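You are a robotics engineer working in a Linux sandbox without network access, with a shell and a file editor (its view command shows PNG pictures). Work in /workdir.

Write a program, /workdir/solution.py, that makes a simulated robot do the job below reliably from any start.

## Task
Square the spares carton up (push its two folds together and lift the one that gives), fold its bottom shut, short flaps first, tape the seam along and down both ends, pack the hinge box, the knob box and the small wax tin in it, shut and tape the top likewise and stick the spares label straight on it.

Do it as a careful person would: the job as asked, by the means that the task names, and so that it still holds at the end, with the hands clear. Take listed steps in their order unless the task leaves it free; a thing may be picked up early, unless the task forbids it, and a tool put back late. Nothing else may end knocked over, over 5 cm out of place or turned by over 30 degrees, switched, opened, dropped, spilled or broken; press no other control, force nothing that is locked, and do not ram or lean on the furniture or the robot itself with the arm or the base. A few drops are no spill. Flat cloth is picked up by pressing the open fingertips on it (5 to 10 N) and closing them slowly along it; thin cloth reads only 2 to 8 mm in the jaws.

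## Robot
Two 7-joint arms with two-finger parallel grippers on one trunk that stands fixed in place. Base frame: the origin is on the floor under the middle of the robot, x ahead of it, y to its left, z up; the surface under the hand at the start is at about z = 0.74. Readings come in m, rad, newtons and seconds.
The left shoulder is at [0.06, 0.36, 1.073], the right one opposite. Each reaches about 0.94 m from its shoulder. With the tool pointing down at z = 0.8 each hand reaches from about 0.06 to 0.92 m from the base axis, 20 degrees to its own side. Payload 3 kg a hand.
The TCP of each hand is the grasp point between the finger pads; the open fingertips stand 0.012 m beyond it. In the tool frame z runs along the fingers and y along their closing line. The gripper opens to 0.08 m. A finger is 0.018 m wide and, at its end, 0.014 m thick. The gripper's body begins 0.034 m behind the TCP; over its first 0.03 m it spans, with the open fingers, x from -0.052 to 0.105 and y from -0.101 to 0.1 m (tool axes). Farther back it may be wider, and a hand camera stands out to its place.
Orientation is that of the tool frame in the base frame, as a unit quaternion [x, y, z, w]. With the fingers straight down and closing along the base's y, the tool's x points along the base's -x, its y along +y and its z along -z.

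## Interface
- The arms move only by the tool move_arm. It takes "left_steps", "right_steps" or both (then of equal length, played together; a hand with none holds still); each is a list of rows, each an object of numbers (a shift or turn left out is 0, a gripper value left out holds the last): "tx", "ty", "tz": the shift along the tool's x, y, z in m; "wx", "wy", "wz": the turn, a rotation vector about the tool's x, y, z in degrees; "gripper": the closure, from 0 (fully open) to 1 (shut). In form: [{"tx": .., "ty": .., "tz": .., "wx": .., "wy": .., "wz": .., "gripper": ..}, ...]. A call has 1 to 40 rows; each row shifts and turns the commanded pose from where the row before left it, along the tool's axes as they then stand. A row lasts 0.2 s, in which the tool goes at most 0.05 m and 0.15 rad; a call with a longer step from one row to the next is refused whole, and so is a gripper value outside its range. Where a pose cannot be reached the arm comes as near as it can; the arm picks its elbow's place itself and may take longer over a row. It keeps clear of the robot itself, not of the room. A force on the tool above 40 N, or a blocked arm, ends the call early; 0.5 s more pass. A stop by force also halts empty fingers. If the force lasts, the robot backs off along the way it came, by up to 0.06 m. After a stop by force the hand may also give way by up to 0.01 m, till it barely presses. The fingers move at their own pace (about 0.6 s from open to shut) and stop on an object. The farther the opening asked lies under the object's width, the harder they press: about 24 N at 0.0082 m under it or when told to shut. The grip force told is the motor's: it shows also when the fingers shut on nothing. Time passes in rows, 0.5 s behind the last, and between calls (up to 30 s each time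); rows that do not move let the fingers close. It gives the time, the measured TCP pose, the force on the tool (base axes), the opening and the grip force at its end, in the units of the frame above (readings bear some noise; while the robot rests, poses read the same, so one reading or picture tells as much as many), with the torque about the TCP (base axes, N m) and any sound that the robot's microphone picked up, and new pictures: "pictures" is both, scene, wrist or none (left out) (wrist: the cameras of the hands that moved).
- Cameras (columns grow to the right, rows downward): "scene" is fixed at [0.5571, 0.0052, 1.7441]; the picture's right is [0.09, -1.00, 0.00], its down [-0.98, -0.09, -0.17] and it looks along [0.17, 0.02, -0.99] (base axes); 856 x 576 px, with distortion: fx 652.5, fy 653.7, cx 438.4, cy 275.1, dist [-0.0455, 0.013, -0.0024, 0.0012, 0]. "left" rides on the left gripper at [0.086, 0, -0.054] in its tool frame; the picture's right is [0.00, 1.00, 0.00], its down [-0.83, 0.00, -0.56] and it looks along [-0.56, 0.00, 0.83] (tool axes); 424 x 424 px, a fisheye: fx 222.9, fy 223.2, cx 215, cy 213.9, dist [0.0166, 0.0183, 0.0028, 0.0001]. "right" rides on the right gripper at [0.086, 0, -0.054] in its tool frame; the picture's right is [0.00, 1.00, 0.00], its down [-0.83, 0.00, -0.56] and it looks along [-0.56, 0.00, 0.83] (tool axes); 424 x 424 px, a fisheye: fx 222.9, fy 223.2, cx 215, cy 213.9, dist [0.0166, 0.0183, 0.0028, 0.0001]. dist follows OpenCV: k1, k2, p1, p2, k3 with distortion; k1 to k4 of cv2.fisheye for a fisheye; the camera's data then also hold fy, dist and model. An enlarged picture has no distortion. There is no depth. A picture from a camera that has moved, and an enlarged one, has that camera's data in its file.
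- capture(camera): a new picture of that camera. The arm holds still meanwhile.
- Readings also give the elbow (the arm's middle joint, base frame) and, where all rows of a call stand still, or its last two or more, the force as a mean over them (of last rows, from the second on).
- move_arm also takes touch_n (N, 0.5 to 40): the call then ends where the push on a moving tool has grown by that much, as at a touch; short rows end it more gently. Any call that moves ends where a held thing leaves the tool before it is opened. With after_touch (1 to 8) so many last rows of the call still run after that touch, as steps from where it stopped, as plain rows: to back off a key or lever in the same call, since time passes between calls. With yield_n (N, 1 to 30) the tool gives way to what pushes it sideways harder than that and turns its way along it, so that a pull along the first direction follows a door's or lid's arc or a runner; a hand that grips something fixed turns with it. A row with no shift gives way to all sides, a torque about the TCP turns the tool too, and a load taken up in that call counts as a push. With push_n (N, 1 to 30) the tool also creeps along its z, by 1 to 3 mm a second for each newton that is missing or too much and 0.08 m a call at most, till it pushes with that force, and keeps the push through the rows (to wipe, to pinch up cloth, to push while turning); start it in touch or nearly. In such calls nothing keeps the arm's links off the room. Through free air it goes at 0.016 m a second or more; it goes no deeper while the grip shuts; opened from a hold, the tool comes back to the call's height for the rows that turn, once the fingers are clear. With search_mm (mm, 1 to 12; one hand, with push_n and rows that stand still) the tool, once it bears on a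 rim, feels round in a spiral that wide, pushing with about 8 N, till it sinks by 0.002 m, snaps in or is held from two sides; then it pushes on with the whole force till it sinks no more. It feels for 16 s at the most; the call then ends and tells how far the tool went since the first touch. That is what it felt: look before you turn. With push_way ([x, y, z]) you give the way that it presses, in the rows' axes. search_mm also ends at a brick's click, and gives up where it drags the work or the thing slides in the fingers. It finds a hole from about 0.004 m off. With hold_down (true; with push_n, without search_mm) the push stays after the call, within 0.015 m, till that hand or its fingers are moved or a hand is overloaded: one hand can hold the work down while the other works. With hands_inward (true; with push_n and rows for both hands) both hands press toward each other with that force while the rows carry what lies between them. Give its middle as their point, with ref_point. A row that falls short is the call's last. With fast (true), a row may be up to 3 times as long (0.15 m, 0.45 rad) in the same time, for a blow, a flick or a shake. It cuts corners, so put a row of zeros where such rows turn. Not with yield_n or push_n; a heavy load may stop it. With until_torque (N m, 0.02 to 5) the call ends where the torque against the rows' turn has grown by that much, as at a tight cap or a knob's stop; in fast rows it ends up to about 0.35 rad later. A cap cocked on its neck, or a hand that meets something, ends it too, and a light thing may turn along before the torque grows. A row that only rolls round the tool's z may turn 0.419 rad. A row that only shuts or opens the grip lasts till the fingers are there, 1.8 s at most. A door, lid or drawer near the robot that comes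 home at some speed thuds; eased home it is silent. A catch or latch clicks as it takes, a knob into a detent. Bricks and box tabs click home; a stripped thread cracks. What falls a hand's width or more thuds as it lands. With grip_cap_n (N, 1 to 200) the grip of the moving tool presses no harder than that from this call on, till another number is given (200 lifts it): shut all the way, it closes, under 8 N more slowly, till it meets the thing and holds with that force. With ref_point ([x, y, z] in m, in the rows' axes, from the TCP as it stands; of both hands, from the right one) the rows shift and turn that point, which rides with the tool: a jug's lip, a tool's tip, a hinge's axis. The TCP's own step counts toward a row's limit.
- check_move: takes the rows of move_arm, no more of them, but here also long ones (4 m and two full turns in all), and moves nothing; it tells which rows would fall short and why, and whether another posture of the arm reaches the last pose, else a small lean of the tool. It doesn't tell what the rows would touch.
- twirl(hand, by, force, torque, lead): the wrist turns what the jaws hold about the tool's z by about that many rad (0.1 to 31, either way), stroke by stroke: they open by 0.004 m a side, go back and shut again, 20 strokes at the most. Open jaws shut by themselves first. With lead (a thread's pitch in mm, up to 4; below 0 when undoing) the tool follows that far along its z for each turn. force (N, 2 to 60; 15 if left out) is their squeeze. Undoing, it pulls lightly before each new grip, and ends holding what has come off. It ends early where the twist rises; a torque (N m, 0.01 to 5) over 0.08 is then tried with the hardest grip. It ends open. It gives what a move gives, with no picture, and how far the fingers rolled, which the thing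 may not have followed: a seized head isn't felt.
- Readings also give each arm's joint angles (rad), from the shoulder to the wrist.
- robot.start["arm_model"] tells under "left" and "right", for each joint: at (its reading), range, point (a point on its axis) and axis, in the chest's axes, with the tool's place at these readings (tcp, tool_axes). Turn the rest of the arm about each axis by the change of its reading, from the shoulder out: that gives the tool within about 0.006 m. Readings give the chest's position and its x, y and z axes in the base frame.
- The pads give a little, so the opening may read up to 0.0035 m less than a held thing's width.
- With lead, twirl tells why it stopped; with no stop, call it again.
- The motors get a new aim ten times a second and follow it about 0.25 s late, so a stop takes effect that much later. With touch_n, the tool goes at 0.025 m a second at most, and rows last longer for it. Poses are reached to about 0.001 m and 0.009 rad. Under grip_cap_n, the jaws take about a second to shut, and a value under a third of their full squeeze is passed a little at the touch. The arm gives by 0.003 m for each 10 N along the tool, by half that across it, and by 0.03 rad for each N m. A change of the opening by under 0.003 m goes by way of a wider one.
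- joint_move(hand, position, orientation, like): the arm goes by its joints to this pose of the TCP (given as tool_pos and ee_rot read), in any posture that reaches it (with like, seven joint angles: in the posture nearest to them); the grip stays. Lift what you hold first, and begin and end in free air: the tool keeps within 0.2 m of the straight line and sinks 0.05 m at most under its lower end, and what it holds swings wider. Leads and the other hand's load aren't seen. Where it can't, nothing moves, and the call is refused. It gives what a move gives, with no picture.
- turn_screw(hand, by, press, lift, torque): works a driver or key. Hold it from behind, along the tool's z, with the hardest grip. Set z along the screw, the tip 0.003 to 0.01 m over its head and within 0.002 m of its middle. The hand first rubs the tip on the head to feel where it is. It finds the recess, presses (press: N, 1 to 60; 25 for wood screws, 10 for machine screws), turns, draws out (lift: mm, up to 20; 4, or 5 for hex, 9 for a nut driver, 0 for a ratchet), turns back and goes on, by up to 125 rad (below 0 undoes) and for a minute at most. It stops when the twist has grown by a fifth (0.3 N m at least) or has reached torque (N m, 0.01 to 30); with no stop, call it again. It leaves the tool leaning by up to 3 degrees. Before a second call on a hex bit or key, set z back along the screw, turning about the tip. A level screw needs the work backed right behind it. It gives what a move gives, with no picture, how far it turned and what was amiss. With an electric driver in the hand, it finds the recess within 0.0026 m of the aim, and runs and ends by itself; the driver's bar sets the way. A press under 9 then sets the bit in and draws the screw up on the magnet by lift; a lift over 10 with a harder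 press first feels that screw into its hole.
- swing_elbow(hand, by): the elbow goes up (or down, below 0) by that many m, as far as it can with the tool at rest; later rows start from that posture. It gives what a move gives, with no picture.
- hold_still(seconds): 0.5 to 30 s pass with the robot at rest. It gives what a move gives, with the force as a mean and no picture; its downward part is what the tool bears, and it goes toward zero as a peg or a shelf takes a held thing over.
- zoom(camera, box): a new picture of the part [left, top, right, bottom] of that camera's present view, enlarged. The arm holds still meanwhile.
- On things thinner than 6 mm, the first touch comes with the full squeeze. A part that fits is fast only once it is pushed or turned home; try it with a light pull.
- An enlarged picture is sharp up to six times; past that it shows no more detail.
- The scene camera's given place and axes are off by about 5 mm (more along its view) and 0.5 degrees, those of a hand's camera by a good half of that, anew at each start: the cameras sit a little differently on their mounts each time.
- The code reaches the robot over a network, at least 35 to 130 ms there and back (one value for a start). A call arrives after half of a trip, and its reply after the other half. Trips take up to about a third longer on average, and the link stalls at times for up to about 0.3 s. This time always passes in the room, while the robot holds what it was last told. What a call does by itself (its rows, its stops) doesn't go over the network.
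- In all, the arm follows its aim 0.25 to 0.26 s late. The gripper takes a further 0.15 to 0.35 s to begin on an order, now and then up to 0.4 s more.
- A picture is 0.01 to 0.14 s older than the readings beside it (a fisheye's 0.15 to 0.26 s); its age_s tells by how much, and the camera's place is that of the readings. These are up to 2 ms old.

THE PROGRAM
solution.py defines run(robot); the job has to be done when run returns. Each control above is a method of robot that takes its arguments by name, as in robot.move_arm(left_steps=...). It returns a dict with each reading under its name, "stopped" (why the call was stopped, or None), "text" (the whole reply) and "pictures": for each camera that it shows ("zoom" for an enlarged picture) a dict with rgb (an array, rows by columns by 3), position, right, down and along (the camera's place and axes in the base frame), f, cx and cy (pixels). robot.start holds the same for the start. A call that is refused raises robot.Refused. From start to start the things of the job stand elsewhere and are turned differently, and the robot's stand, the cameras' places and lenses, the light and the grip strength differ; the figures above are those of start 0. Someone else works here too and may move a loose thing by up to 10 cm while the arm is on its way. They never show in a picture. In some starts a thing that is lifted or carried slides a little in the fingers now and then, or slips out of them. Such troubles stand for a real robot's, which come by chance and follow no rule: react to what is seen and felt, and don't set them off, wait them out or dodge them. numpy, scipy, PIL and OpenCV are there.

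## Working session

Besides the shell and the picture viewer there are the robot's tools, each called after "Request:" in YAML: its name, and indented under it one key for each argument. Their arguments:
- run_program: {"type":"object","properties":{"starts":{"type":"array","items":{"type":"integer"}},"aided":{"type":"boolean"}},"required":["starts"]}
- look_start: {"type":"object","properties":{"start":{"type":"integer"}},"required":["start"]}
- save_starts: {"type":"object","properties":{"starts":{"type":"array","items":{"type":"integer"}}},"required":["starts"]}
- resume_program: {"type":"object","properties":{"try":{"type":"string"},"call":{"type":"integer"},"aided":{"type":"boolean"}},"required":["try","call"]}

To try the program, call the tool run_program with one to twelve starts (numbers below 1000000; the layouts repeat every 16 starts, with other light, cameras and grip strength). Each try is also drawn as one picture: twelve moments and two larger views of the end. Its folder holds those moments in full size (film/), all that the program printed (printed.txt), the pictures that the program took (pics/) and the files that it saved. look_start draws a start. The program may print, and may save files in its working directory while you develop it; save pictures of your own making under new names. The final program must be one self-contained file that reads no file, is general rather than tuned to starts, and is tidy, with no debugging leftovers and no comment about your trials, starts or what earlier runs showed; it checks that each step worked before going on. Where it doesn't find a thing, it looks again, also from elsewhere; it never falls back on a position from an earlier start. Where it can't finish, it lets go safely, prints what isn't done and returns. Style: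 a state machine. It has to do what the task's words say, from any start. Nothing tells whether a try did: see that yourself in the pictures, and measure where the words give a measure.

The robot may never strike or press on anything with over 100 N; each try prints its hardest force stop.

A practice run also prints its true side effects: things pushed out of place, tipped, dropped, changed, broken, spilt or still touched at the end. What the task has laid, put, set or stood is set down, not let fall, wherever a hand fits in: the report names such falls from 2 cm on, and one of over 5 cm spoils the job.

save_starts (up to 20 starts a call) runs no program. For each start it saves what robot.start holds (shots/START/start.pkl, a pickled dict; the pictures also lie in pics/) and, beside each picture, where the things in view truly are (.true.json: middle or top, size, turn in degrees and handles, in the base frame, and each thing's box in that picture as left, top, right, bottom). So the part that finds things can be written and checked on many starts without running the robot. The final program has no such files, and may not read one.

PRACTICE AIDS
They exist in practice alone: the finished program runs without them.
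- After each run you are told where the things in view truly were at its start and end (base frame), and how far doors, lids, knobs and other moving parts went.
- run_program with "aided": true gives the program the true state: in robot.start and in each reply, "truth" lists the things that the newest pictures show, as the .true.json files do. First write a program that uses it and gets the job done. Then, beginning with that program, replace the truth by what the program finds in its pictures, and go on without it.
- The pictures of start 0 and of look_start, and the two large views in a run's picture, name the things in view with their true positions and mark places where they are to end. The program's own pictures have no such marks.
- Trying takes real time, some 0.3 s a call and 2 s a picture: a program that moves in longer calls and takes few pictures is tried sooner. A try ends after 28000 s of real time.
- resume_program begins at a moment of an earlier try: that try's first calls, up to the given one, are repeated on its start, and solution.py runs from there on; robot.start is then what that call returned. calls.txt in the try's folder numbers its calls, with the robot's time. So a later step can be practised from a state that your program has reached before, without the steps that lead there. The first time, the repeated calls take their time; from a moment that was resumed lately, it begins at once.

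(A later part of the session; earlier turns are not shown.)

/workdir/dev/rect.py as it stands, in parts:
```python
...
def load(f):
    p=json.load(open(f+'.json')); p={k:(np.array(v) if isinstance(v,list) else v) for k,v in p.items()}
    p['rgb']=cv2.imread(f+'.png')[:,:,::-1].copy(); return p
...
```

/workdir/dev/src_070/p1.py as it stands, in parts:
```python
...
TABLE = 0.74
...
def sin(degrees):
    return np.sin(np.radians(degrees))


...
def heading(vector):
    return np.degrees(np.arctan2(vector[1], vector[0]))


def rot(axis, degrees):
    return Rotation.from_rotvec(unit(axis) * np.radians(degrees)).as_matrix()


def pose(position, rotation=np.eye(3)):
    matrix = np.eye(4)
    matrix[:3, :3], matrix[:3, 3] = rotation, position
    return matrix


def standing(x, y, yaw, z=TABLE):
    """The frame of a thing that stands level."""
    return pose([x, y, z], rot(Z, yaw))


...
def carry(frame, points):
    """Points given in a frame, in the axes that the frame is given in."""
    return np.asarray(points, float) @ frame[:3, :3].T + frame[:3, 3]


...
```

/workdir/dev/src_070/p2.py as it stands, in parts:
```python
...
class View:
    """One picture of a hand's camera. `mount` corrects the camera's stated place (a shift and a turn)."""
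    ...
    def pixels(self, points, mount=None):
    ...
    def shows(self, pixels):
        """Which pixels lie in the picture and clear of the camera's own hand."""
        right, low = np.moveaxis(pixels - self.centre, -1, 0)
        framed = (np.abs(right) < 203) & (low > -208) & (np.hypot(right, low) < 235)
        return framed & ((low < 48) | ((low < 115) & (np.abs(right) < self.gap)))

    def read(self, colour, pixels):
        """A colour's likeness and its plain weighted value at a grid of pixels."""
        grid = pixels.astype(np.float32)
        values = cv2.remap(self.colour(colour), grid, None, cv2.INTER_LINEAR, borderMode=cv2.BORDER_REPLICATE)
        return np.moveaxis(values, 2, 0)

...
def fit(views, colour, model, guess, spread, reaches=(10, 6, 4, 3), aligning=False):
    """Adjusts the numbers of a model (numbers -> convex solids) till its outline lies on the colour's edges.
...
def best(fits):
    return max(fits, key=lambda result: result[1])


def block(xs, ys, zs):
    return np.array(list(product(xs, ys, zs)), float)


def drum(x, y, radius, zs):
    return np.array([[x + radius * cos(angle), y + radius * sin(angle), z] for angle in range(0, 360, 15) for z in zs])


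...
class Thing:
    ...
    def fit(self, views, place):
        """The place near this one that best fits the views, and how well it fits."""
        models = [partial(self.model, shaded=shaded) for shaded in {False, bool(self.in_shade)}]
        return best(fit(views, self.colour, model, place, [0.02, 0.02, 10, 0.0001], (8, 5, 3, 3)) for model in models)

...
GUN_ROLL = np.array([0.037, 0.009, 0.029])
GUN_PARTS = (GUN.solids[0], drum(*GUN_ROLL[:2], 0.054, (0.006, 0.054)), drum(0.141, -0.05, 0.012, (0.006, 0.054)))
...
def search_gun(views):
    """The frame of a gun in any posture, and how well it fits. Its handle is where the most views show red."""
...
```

View /workdir/pics/m.png

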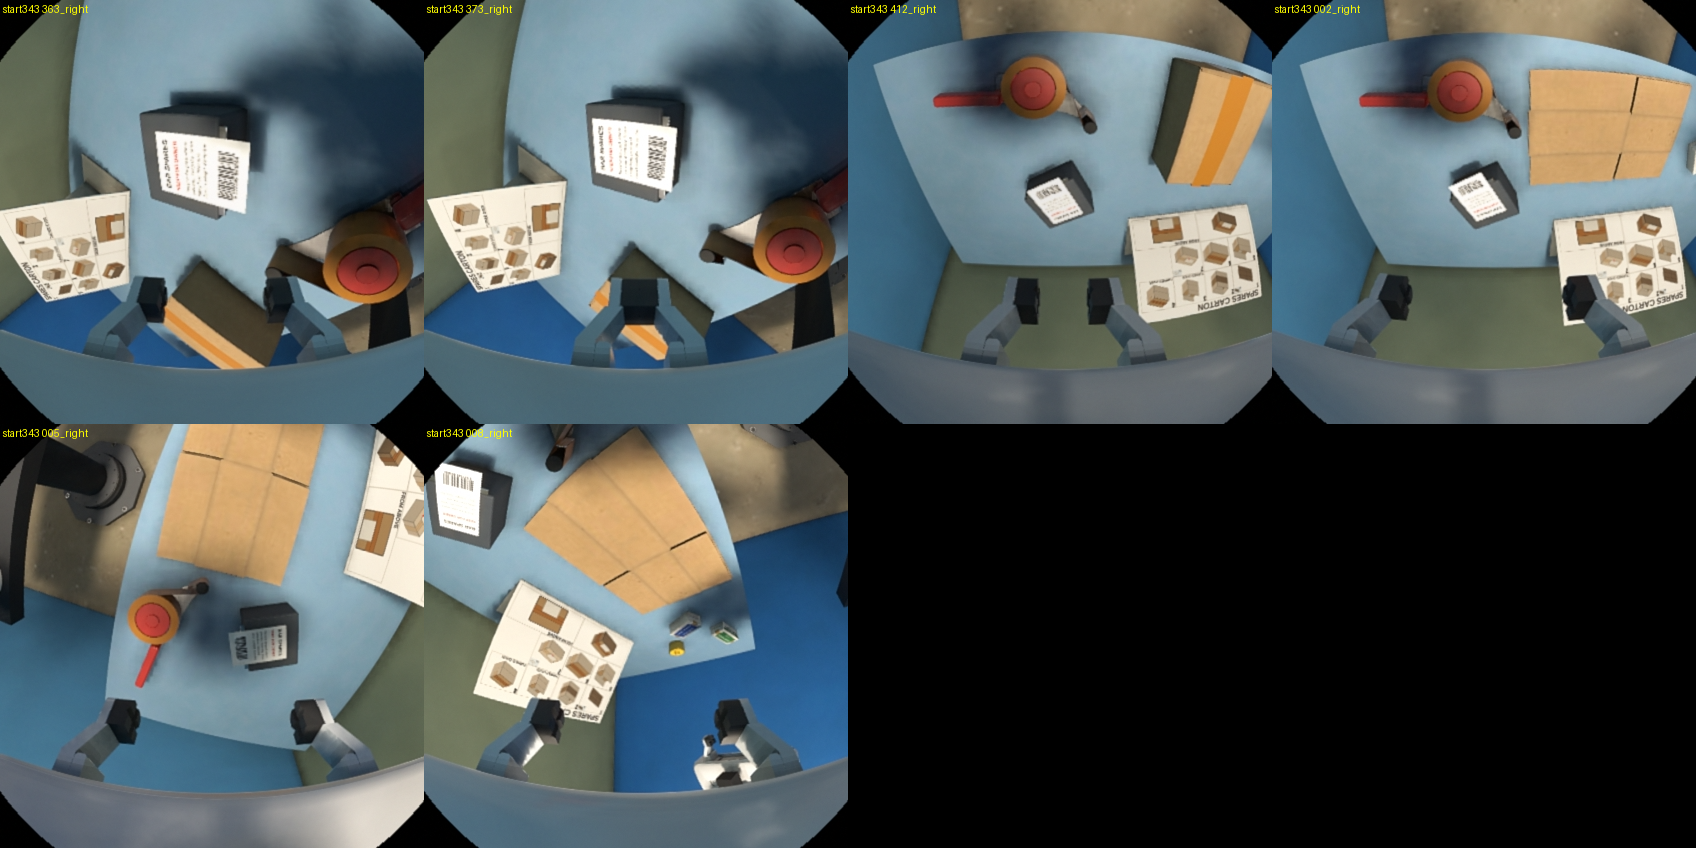

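```bash
cd /workdir && cat dev/x14.py; cat dev/harness.py
```

```text
_WATCH += ["red tape gun"]
_v0 = Job.views
def _views(s, *a, **k):
    r = _v0(s, *a, **k)
    print('    T ' + _brief(s.arms.reply.get('truth') or []), file=_log)
    return r
Job.views = _views
_rg = Job.roller_grasp
def _roller_grasp(s, gun):
    print('    GUN', carry(gun, [0, 0, .029]), 'x', gun[:3, 0], 'z', gun[:3, 2], 'roller', carry(gun, GUN_ROLLER), file=_log)
    return _rg(s, gun)
Job.roller_grasp = _roller_grasp
def run(robot):
    p = _Proxy(robot); job = _Dev(p); p.n = 143
    job.station_y = 0.04; job.carton = Carton("inverted", 0.64, -0.004, 0); job.carton = replace(job.carton, front=53, back=53, ends=(89, 89))
    job.gun_home = np.array([0.65, -0.374, 78, TABLE])
    job.places = {GUN: job.gun_home, LABEL: np.array([0.84, -0.263, -113, TABLE]), FLAT: np.array([0.645, -0.004, 0, TABLE]), HINGES: np.array([0.797, 0.45, 89, TABLE]), KNOBS: np.array([0.693, 0.325, 0, TABLE]), TIN: np.array([0.671, 0.448, 0, TABLE])}
    job.undone = job.undone[2:]
    def survey(): return job.take_fallen_gun
    job.survey = survey
    job.run()
_play = Arms.play
def play(s, steps, options):
    if s.robot.state != 'lay_gun_flat' or 'right_steps' not in steps: return _play(s, steps, options)
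    rows = steps['right_steps']
    for k in range(0, len(rows), 14):
        try: _play(s, {'right_steps': rows[k:k + 14]}, dict(options, pictures='wrist'))
        finally:
            for t in s.reply.get('truth') or []:
                if 'gun' in t['name']:
                    I = np.linalg.inv(s.at('right')); c, h = carry(I, t['centre']), carry(I, t['handles'][0])
                    u = (c - h)[0] + 1j * (c - h)[2]; u = u / abs(u) * np.exp(-1j * np.arctan2(0.016, 0.094)); r = c[0] + 1j * c[2] + u * (0.141 - 0.05j)
                    print(f"    IN roller x{r.real*1000:.0f} z{r.imag*1000:.0f} pivot {np.degrees(np.angle(u)):.0f} y{c[1]*1000:.0f} {h[1]*1000:.0f} M{s.reply['right_moment']}", file=_log)
    return False
Arms.play = play


# ---- development harness
import pickle as _pk, base64 as _b64
_RESUMES = []
_STOP = ()
_PEEK = ()
_QUIT = ()
_log = open("log.txt", "w", buffering=1)
np.set_printoptions(precision=3, suppress=True, linewidth=200)
_THINGS = {t.name: t for t in (*ITEMS, GUN, LABEL, FLAT)}


def _brief(ts):
    T = {t["name"].replace("spares carton ", ""): t for t in ts}
    o = ""
    if "inside" in T: o += f"in{np.array(T['inside']['top'])} y{T['inside']['yaw']:.0f}"
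    for k, t in T.items():
        if "now" in t and (abs(t["now"]) > 3.5 or "wall" in k) and k not in ("back wall", "right wall"): o += f" {''.join(w[0] for w in k.split())}{t['now']:.0f}"
    for k in _WATCH:
        if k in T: o += f" {k[-4:]}{np.array(T[k]['centre'])} y{T[k]['yaw']:.0f} t{T[k]['tilt']}"
    return o


_WATCH = []


class _Proxy:
    state = None

    def __init__(s, robot):
        s.r, s.start, s.Refused, s.n, s.last, s.truth, s.joints = robot, robot.start, robot.Refused, 0, robot.start, [], []

    def __getattr__(s, name):
        def call(**kw):
            import sys
            f, chain = sys._getframe(1), []
            while f and f.f_code.co_name != "step":
                if f.f_code.co_name not in ("play", "move", "both"): chain.append(f"{f.f_code.co_name}:{f.f_lineno}")
                f = f.f_back
            s.n += 1
            peek = name == 'move_arm' and s.state in _PEEK and 'pictures' not in kw
            if peek: kw['pictures'] = 'scene'
            r = s.last = getattr(s.r, name)(**kw)
            o = f"  {s.n} t{r['time']:.0f} {'<'.join(chain[:3])}"
            for h in SIDE:
                if h + "_steps" in kw:
                    o += f" {h[0].upper()}{np.array(r[h + '_tool_pos'])} f{np.round(r[h + '_ft_force'], 1)} w{r[h + '_grip_width'] * 1000:.1f}"
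            for h in SIDE:
                if len(kw.get(h + "_steps", [])) == 1 and r[h + "_grip_force"] > 5: o += f" g{r[h + '_grip_force']:.0f}"
            if name == "joint_move": o += f" JM {np.round(kw['like'], 1)} -> {np.round(r[kw['hand'] + '_joint angles'], 1)}"
            if r.get("heard"): o += " HEARD " + str(r["heard"])[:60]
            if r["stopped"]: o += " TOUCH" + r["stopped"][14:18] if "as much" in r["stopped"] else " STOP " + r["stopped"][11:100]
            for k in r:
                if k not in s.start and k not in ("heard", "stopped", "text", "pictures", "truth") and not any(w in k for w in ("mean", "allow", "stops so", "stopped in")): o += f" [{k[:90]}: {str(r[k])[:40]}]"
            s.joints.append((s.n, r["time"], {k: r[k] for k in r if "joint angles" in k or "elbow" in k or "tool_pos" in k or "ee_rot" in k or "moment" in k}))
            _pk.dump(s.joints, open("joints.pkl", "wb"))
            if kw.get("pictures") and r.get("truth"):
                s.truth.append((s.n, r["truth"])); _pk.dump(s.truth, open("truth.pkl", "wb"))
            print(o, file=_log)
            if peek: print('    T ' + _brief(r.get('truth') or []), file=_log)
            return r
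        return call


def _enc(v):
    if isinstance(v, Thing): return ("T", v.name)
    if isinstance(v, Carton): return ("C", v.posture, [float(x) for x in v.numbers()])
    if isinstance(v, dict): return ("D", [(_enc(k), _enc(x)) for k, x in v.items()])
    if isinstance(v, np.ndarray): return ("A", v.tolist())
    if isinstance(v, (list, tuple)): return ("L" if isinstance(v, list) else "U", [_enc(x) for x in v])
    return ("V", float(v) if isinstance(v, np.floating) else v)


def _dec(v):
    k = v[0]
    if k == "T": return _THINGS[v[1]]
    if k == "C": return Carton(v[1], 0, 0, 0).adjusted(v[2])
    if k == "D": return {_dec(a): _dec(b) for a, b in v[1]}
    if k == "A": return np.array(v[1])
    if k in "LU": return (list if k == "L" else tuple)(_dec(x) for x in v[1])
    return v[1]


_fit = fit
def fit(views, colour, model, guess, *a, **k):
    n, sc = _fit(views, colour, model, guess, *a, **k)
    if sc > 0.45: print(f"    fit {colour} {n[:8]} score {sc:.2f} from {np.array(guess[:3])}", file=_log)
    return n, sc


class _Dev(Job):
    begun = False

    def step(s, state):
        p = s.arms.robot
        name = state.__name__
        if (name in _STOP and s.begun) or getattr(p, "quit_now", None) is True: return None
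        s.begun = name != 'survey' or s.begun
        p.state = name
        print(f"STATE {name} after call {p.n} t{p.last['time']:.0f} {s.carton.posture if s.carton else ''}", file=_log)
        d = {k: v for k, v in s.__dict__.items() if k not in ("arms", "begun", "visits", "setbacks") and not callable(v)}
        with open("states.txt", "a") as f: print(repr((p.n, name, _enc(d), _enc(s.arms.aim), _enc(s.arms.load))), file=f)
        def logged():
            try:
                return state()
            except Exception as e:
                print(f"SETBACK {name}: {e!r}", file=_log)
                if any(name.startswith(q) for q in _QUIT): p.quit_now = True
                raise
        logged.__name__ = name
        return Job.step(s, logged)

    def look_inside(s):
        seen = Job.look_inside(s)
        T = {t["name"]: t for t in s.arms.reply.get("truth") or []}
        print("    INSIDE", {k.name[-9:]: round(v * 1000) for k, v in seen.items()}, "truth",
              {k[-9:]: (np.round(carry(np.linalg.inv(s.carton.frame), t["centre"]) * 1000).astype(int).tolist(), t["tilt"]) for k, t in T.items() if k in ("hinge box", "knob box", "small wax tin") and s.carton.is_under(t["centre"])}, file=_log)
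        return seen


def run(robot):
    p = _Proxy(robot)
    job = _Dev(p)
    if _RESUMES:
        def far(e):
            aim = _dec(e[1][3])
            return sum(np.linalg.norm(aim[h][:3, 3] - robot.start[h + "_tool_pos"]) for h in SIDE) + 0.001 * abs(e[0] - robot.start["time"])
        p.n, name, d, aim, load = min(_RESUMES, key=far)[1]
        job.__dict__.update(_dec(d)); job.arms.aim, job.arms.load = _dec(aim), _dec(load)
        first = getattr(job, name)
        def survey():
            del job.survey
            return first
        job.survey = survey
    job.run()
```

```bash
cd /workdir; cat runs/070_start342/pics/518_right.json | head -c 700; cat > dev/g2.py <<'E'
import json,sys,numpy as np,cv2
exec(open('/workdir/src/p1.py').read()+open('/workdir/src/p2.py').read()+open('/workdir/src/p3.py').read())
np.set_printoptions(precision=3,suppress=True,linewidth=200)
def V(run,n,hand='right'):
    f=f'/workdir/runs/{run}/pics/{n:03d}_{hand}'; p=json.load(open(f+'.json')); p['rgb']=cv2.imread(f+'.png')[...,::-1]
    return View(hand,p,np.zeros(6),0.08)
E
cat > /tmp/a.py <<'E'
exec(open('/workdir/dev/g2.py').read())
for run,ns in (('070_start337',(477,479,481)),('070_start337',(489,491,493)),('070_start342',(516,518,520)),('070_start342',(527,529,531))):
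    g,s=search_gun([V(run,n) for n in ns]); print(run,round(s,2),carry(g,[0,0,.029]),'x',g[:3,0],'w',g[:3,2],'roll',carry(g,GUN_ROLL))
ims=[]
for n in (518,527):
  for z in (0.797,0.790,0.781):
    v=V('070_start342',n); us,vs=np.meshgrid(np.arange(-.2,.2,.00075),np.arange(.1,-.1,-.00075))
    P=carry(standing(0.805,-0.433,135,z),np.stack([us,vs,0*us],-1))
    im=cv2.remap(v.rgb,v.pixels(P).astype(np.float32),None,cv2.INTER_CUBIC).clip(0,255).astype(np.uint8)[...,::-1].copy()
    for k in np.arange(-.2,.2,.05): c=int((k+.2)/.00075); im[:,c]=im[:,c]//2
    for k in np.arange(-.1,.1,.05): c=int((k+.1)/.00075); im[c]=im[c]//2
    ims.append(im)
cv2.imwrite('/workdir/pics/m.png',np.vstack([np.hstack(ims[:3]),np.hstack(ims[3:])]))
E
python3 /tmp/a.py; sed -n 398,447p src/p3.py
```

```text
{"position": [0.594, -0.3319, 1.1643], "right": [0.4223, 0.9065, 0.0006], "down": [0.6312, -0.2945, 0.7176], "along": [0.6507, -0.3025, -0.6965], "f": 222.9, "cx": 215.0, "cy": 213.9, "fy": 223.2, "dist": [0.0166, 0.0183, 0.0028, 0.0001], "model": "fisheye", "age_s": 0.182}070_start337 0.4 [ 0.732 -0.571  0.778] x [-0.     0.926  0.378] w [ 0.972 -0.089  0.219] roll [ 0.73 -0.54  0.8 ]
070_start337 0.42 [ 0.659 -0.601  0.846] x [ 0.097 -0.829 -0.551] w [-0.843  0.226 -0.488] roll [ 0.658 -0.637  0.832]
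070_start342 0.39 [ 0.808 -0.428  0.774] x [-0.148  0.987  0.061] w [-0.088 -0.074  0.993] roll [ 0.794 -0.393  0.776]
070_start342 0.33 [ 0.805 -0.434  0.769] x [-0.042  0.992  0.116] w [ 0.013 -0.115  0.993] roll [ 0.795 -0.397  0.773]
    def survey(self):
        """Finds everything, learns from the flat carton how the cameras sit and chooses where to work."""
        views = self.find([FLAT, GUN, LABEL, *ITEMS])
        x, y = self.places[FLAT][:2]
        for reach, yaw, tilt in ((0.17, 70, -8), (0, -60, 27)):
            views += self.views(**{hand: gaze([x, y + reach * side, TABLE + 0.04], yaw * side, tilt, 0.42)
                                   for hand, side in SIDE.items()})
        numbers, score = fit(views, FLAT.colour, FLAT.model, [*self.places[FLAT], *np.zeros(12)],
                             [0.02, 0.02, 5, 0.0001] + ([0.002] * 3 + [0.004] * 3) * 2, (6, 4, 3, 3), aligning=True)
        if score < 0.55:
            raise Setback("the views of the flat carton do not agree")
        self.places[FLAT] = numbers[:4]
        for hand, mount in zip(SIDE, numbers[4:].reshape(2, 6)):
            self.mounts[hand][:] = mount
        roller = carry(standing(*self.places[GUN]), [[0.141, -0.05, 0], [0.037, 0.008, 0]])[:, 1] + [0.013, 0.054]
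        feeder = carry(standing(*self.places[LABEL]), block((-0.06, 0.06), (-0.03, 0.085), [0]))[:, 1]
        self.station_y = max(roller.max() + 0.27, feeder.max() + 0.24, -0.05)
        return self.clear_space

    def clear_space(self):
        """Brings the things to be packed to the left of the work and within easy reach, the nearest first."""
        waiting = [item for item in ITEMS if not self.is_parked(item, self.places[item])]
        if not waiting:
            return self.place_flat
        self.park(min(waiting, key=lambda item: self.places[item][0]), *SIDE)
        return self.clear_space

    def park(self, item, *hands):
        """Takes an item one step toward a parking place; the right hand passes it on by way of the flat carton."""
        farther = self.places[item] + [0.006, 0, 0, 0]
        hand = next((hand for hand in hands if self.grasp_for(hand, item, farther) is not None), None)
        self.stand_by(*SIDE)
        if hand is None:
            self.pull_nearer(item)
            return
        self.pick_up(hand, item, lambda place: self.grasp_for(hand, item, place), item.size[1])
        if hand == "left":
            self.set_down(hand, self.parking_place(item))
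        else:
            x, y, _ = carry(standing(*self.places[FLAT]), [0, -0.03, 0])
            self.set_down(hand, np.array([x, y, self.places[item][2], TABLE + FLAT.size[2]]))

    def stand_by(self, *hands):
        """Takes hands up and out of the way."""
        self.arms.move(**{hand: [aloft(self.arms.at(hand), TABLE + 0.2),
                                 pose([0.55, self.station_y + 0.33 * SIDE[hand], 1.1], down(-50 * SIDE[hand]))]
                          for hand in hands})
        for hand in hands:
            self.arms.lift_elbow(hand)
```

View /workdir/pics/m.png

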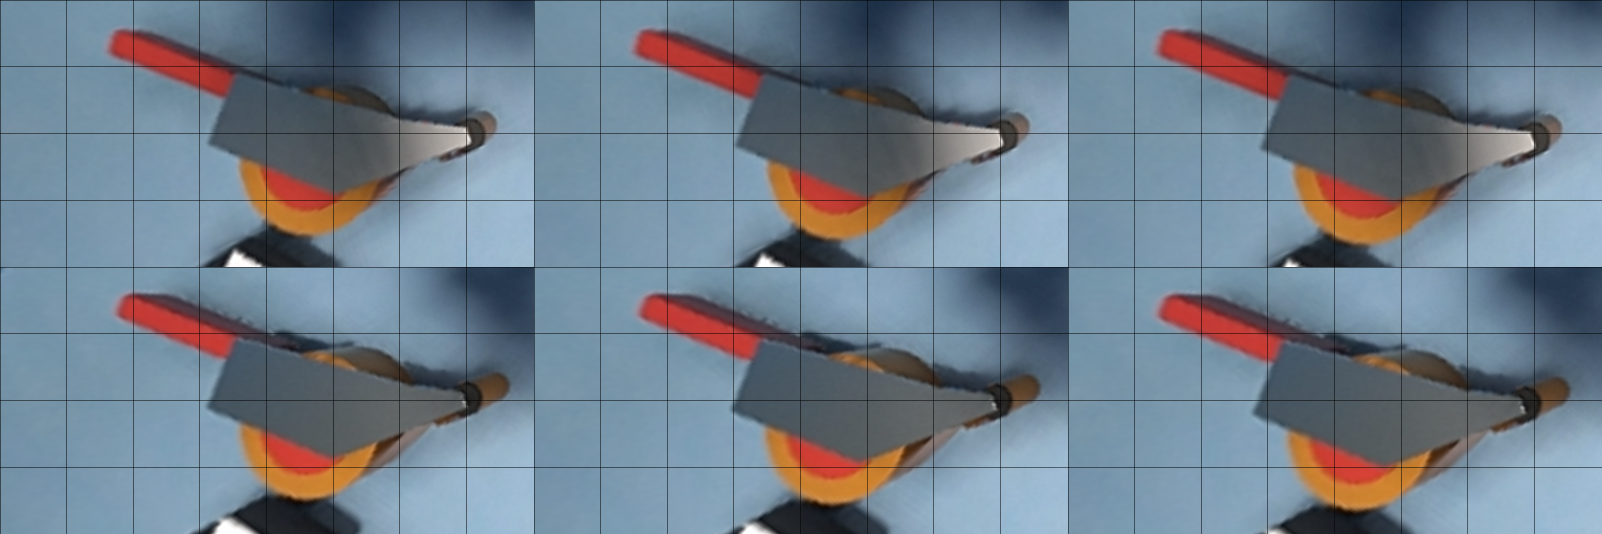

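```bash
cd /workdir && grep "GUN\|T .*gun" runs/069_start325/log.txt | head -8; ls runs/069_start325/pics/*right.png | head -9 | xargs -n1 basename | tr '\n' ' '; cat > /tmp/a.py <<'E'
exec(open('/workdir/dev/g2.py').read())
import time
H=block((-0.15, -0.04), (-0.026, -0.006), (0.018, 0.04))
ROLL=drum(*GUN_ROLL[:2], 0.054, (0.006, 0.054)); RLR=GUN_PARTS[2]
def resting(spin,x,y,yaw,pitch):
    return standing(x,y,yaw)@pose([0,0,0.029+0.025*abs(sin(spin))],rot(Y,-pitch)@rot(X,spin))@pose(-GUN_ROLL)
P={90:(9,(H,ROLL,RLR)),-90:(20,(H,ROLL,RLR)),180:(0,(H,ROLL[ROLL[:,1]>0.02],RLR))}
def fg(views,spin,g,reaches=(14,10,6,4,3)):
    n,s=fit(views,'card',lambda n:[carry(resting(spin,*n),p) for p in P[spin][1]],g,[.02,.02,10,8*abs(sin(spin))+.1],reaches)
    return n,s
def sg(views):
    grid = block(np.arange(0.5, 1.1, 0.008), np.arange(-0.8, 0.3, 0.008), TABLE + np.linspace(0.01, 0.08, 10))
    pixels = [view.pixels(grid.reshape(-1, 10, 3)) for view in views]
    votes = sum(view.shows(spots) & (view.read("red", spots)[0] > 0.6) for view, spots in zip(views, pixels)).ravel()
    cloud = grid[votes >= np.sort(votes)[-40]][:,:2]
    middle = np.median(cloud, 0)
    along = np.linalg.eigh(np.cov(cloud[np.linalg.norm(cloud - middle, axis=1) < 0.15].T))[1][:, -1]
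    print(middle,along,len(cloud),votes.max())
    out=[]
    for spin in P:
        for sign in (1,-1):
            n,s=best(fg(views,spin,[*(middle+d*sign*along),heading(sign*along),P[spin][0]]) for d in (0.03,0.08,0.13))
            print('  ',spin,n,round(s,2)); out.append(((spin,n),s))
    return best(out)[0]
ims=[]
for run,ns in (('070_start337',(477,479,481)),('070_start342',(516,518,520)),('069_start325',[int(f[-13:-10]) for f in sorted(__import__('glob').glob('/workdir/runs/069_start325/pics/*right.png'))][2:5])):
    t=time.time(); vs=[V(run,n) for n in ns]; print(run); spin,n=sg(vs); print(time.time()-t)
    for v in vs[:2]:
        im=cv2.resize(v.rgb.astype(np.uint8)[...,::-1],None,fx=2,fy=2)
        for p in P[spin][1]: cv2.polylines(im,[cv2.convexHull((v.pixels(carry(resting(spin,*n),p))*2+.5).astype(np.int32))],True,(0,255,0),1)
        ims.append(im[:480,:640])
cv2.imwrite('/workdir/pics/m.png',np.vstack([np.hstack(ims[0::2]),np.hstack(ims[1::2])]))
E
python3 /tmp/a.py
```

```text
    T in[ 0.638 -0.004  0.916] y0 fbf53 rbf89 bbf53 lbf89  gun[ 1.005 -0.078  0.818] y-156 t90
    GUN [ 1.003 -0.08   0.822] x [-0.81  -0.389 -0.439] z [ 0.394 -0.915  0.084] roller [ 0.867 -0.14   0.805]
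    T in[ 0.638 -0.004  0.916] y0 rbf89 fbf53 bbf53 lbf89  gun[ 1.005 -0.078  0.818] y-156 t90
    GUN [ 1.004 -0.078  0.82 ] x [-0.808 -0.381 -0.45 ] z [ 0.409 -0.912  0.038] roller [ 0.869 -0.139  0.802]
    T in[ 0.638 -0.004  0.916] y0 fbf53 bbf53 lbf89 rbf89 lw88  gun[ 0.601 -0.243  0.769] y-173 t0
    T in[ 0.638 -0.004  0.916] y0 fbf53 lbf89 rbf89 lw88 bbf53  gun[ 0.601 -0.243  0.769] y-173 t0
    T in[ 0.638 -0.004  0.916] y0 fbf53 bbf53 lbf89 rbf89 lw88  gun[ 0.649 -0.377  0.769] y78 t0
181_right.png 185_right.png 188_right.png 190_right.png 192_right.png 196_right.png 198_right.png 199_right.png 200_right.png 070_start337
[ 0.676 -0.64 ] [0.249 0.968] 453 3
   90 [ 0.723 -0.542 74.45   6.808] 0.52
   90 [   0.634   -0.772 -115.546    5.122] 0.35
   -90 [ 0.724 -0.542 72.539 22.281] 0.31
   -90 [   0.622   -0.756 -118.889   20.608] 0.22
   180 [ 0.723 -0.568 77.248 -0.   ] 0.23
   180 [   0.614   -0.76  -111.028    0.   ] 0.32
0.460038423538208
070_start342
[ 0.828 -0.52 ] [-0.123  0.992] 285 3
   90 [  0.788  -0.387 106.377  -2.435] 0.19
   90 [  0.875  -0.655 -73.396   7.254] 0.19
   -90 [  0.783  -0.389 107.07   12.306] 0.16
   -90 [  0.861  -0.538 -78.026   8.037] 0.24
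   180 [  0.799  -0.397 113.641   0.004] 0.49
   180 [  0.855  -0.656 -66.969   0.001] 0.22
0.5065689086914062
069_start325
[ 1.068 -0.016] [0.548 0.837] 653 2
   90 [ 1.153  0.108 57.628  9.142] 0.16
   90 [   1.061   -0.037 -127.359    9.923] 0.16
   -90 [ 1.156  0.074 42.692 25.527] 0.13
   -90 [   1.046   -0.04  -125.423   16.132] 0.2
   180 [ 1.1    0.07  71.511 -0.001] 0.17
   180 [   0.988   -0.114 -136.148   -0.   ] 0.11
0.4856233596801758
```

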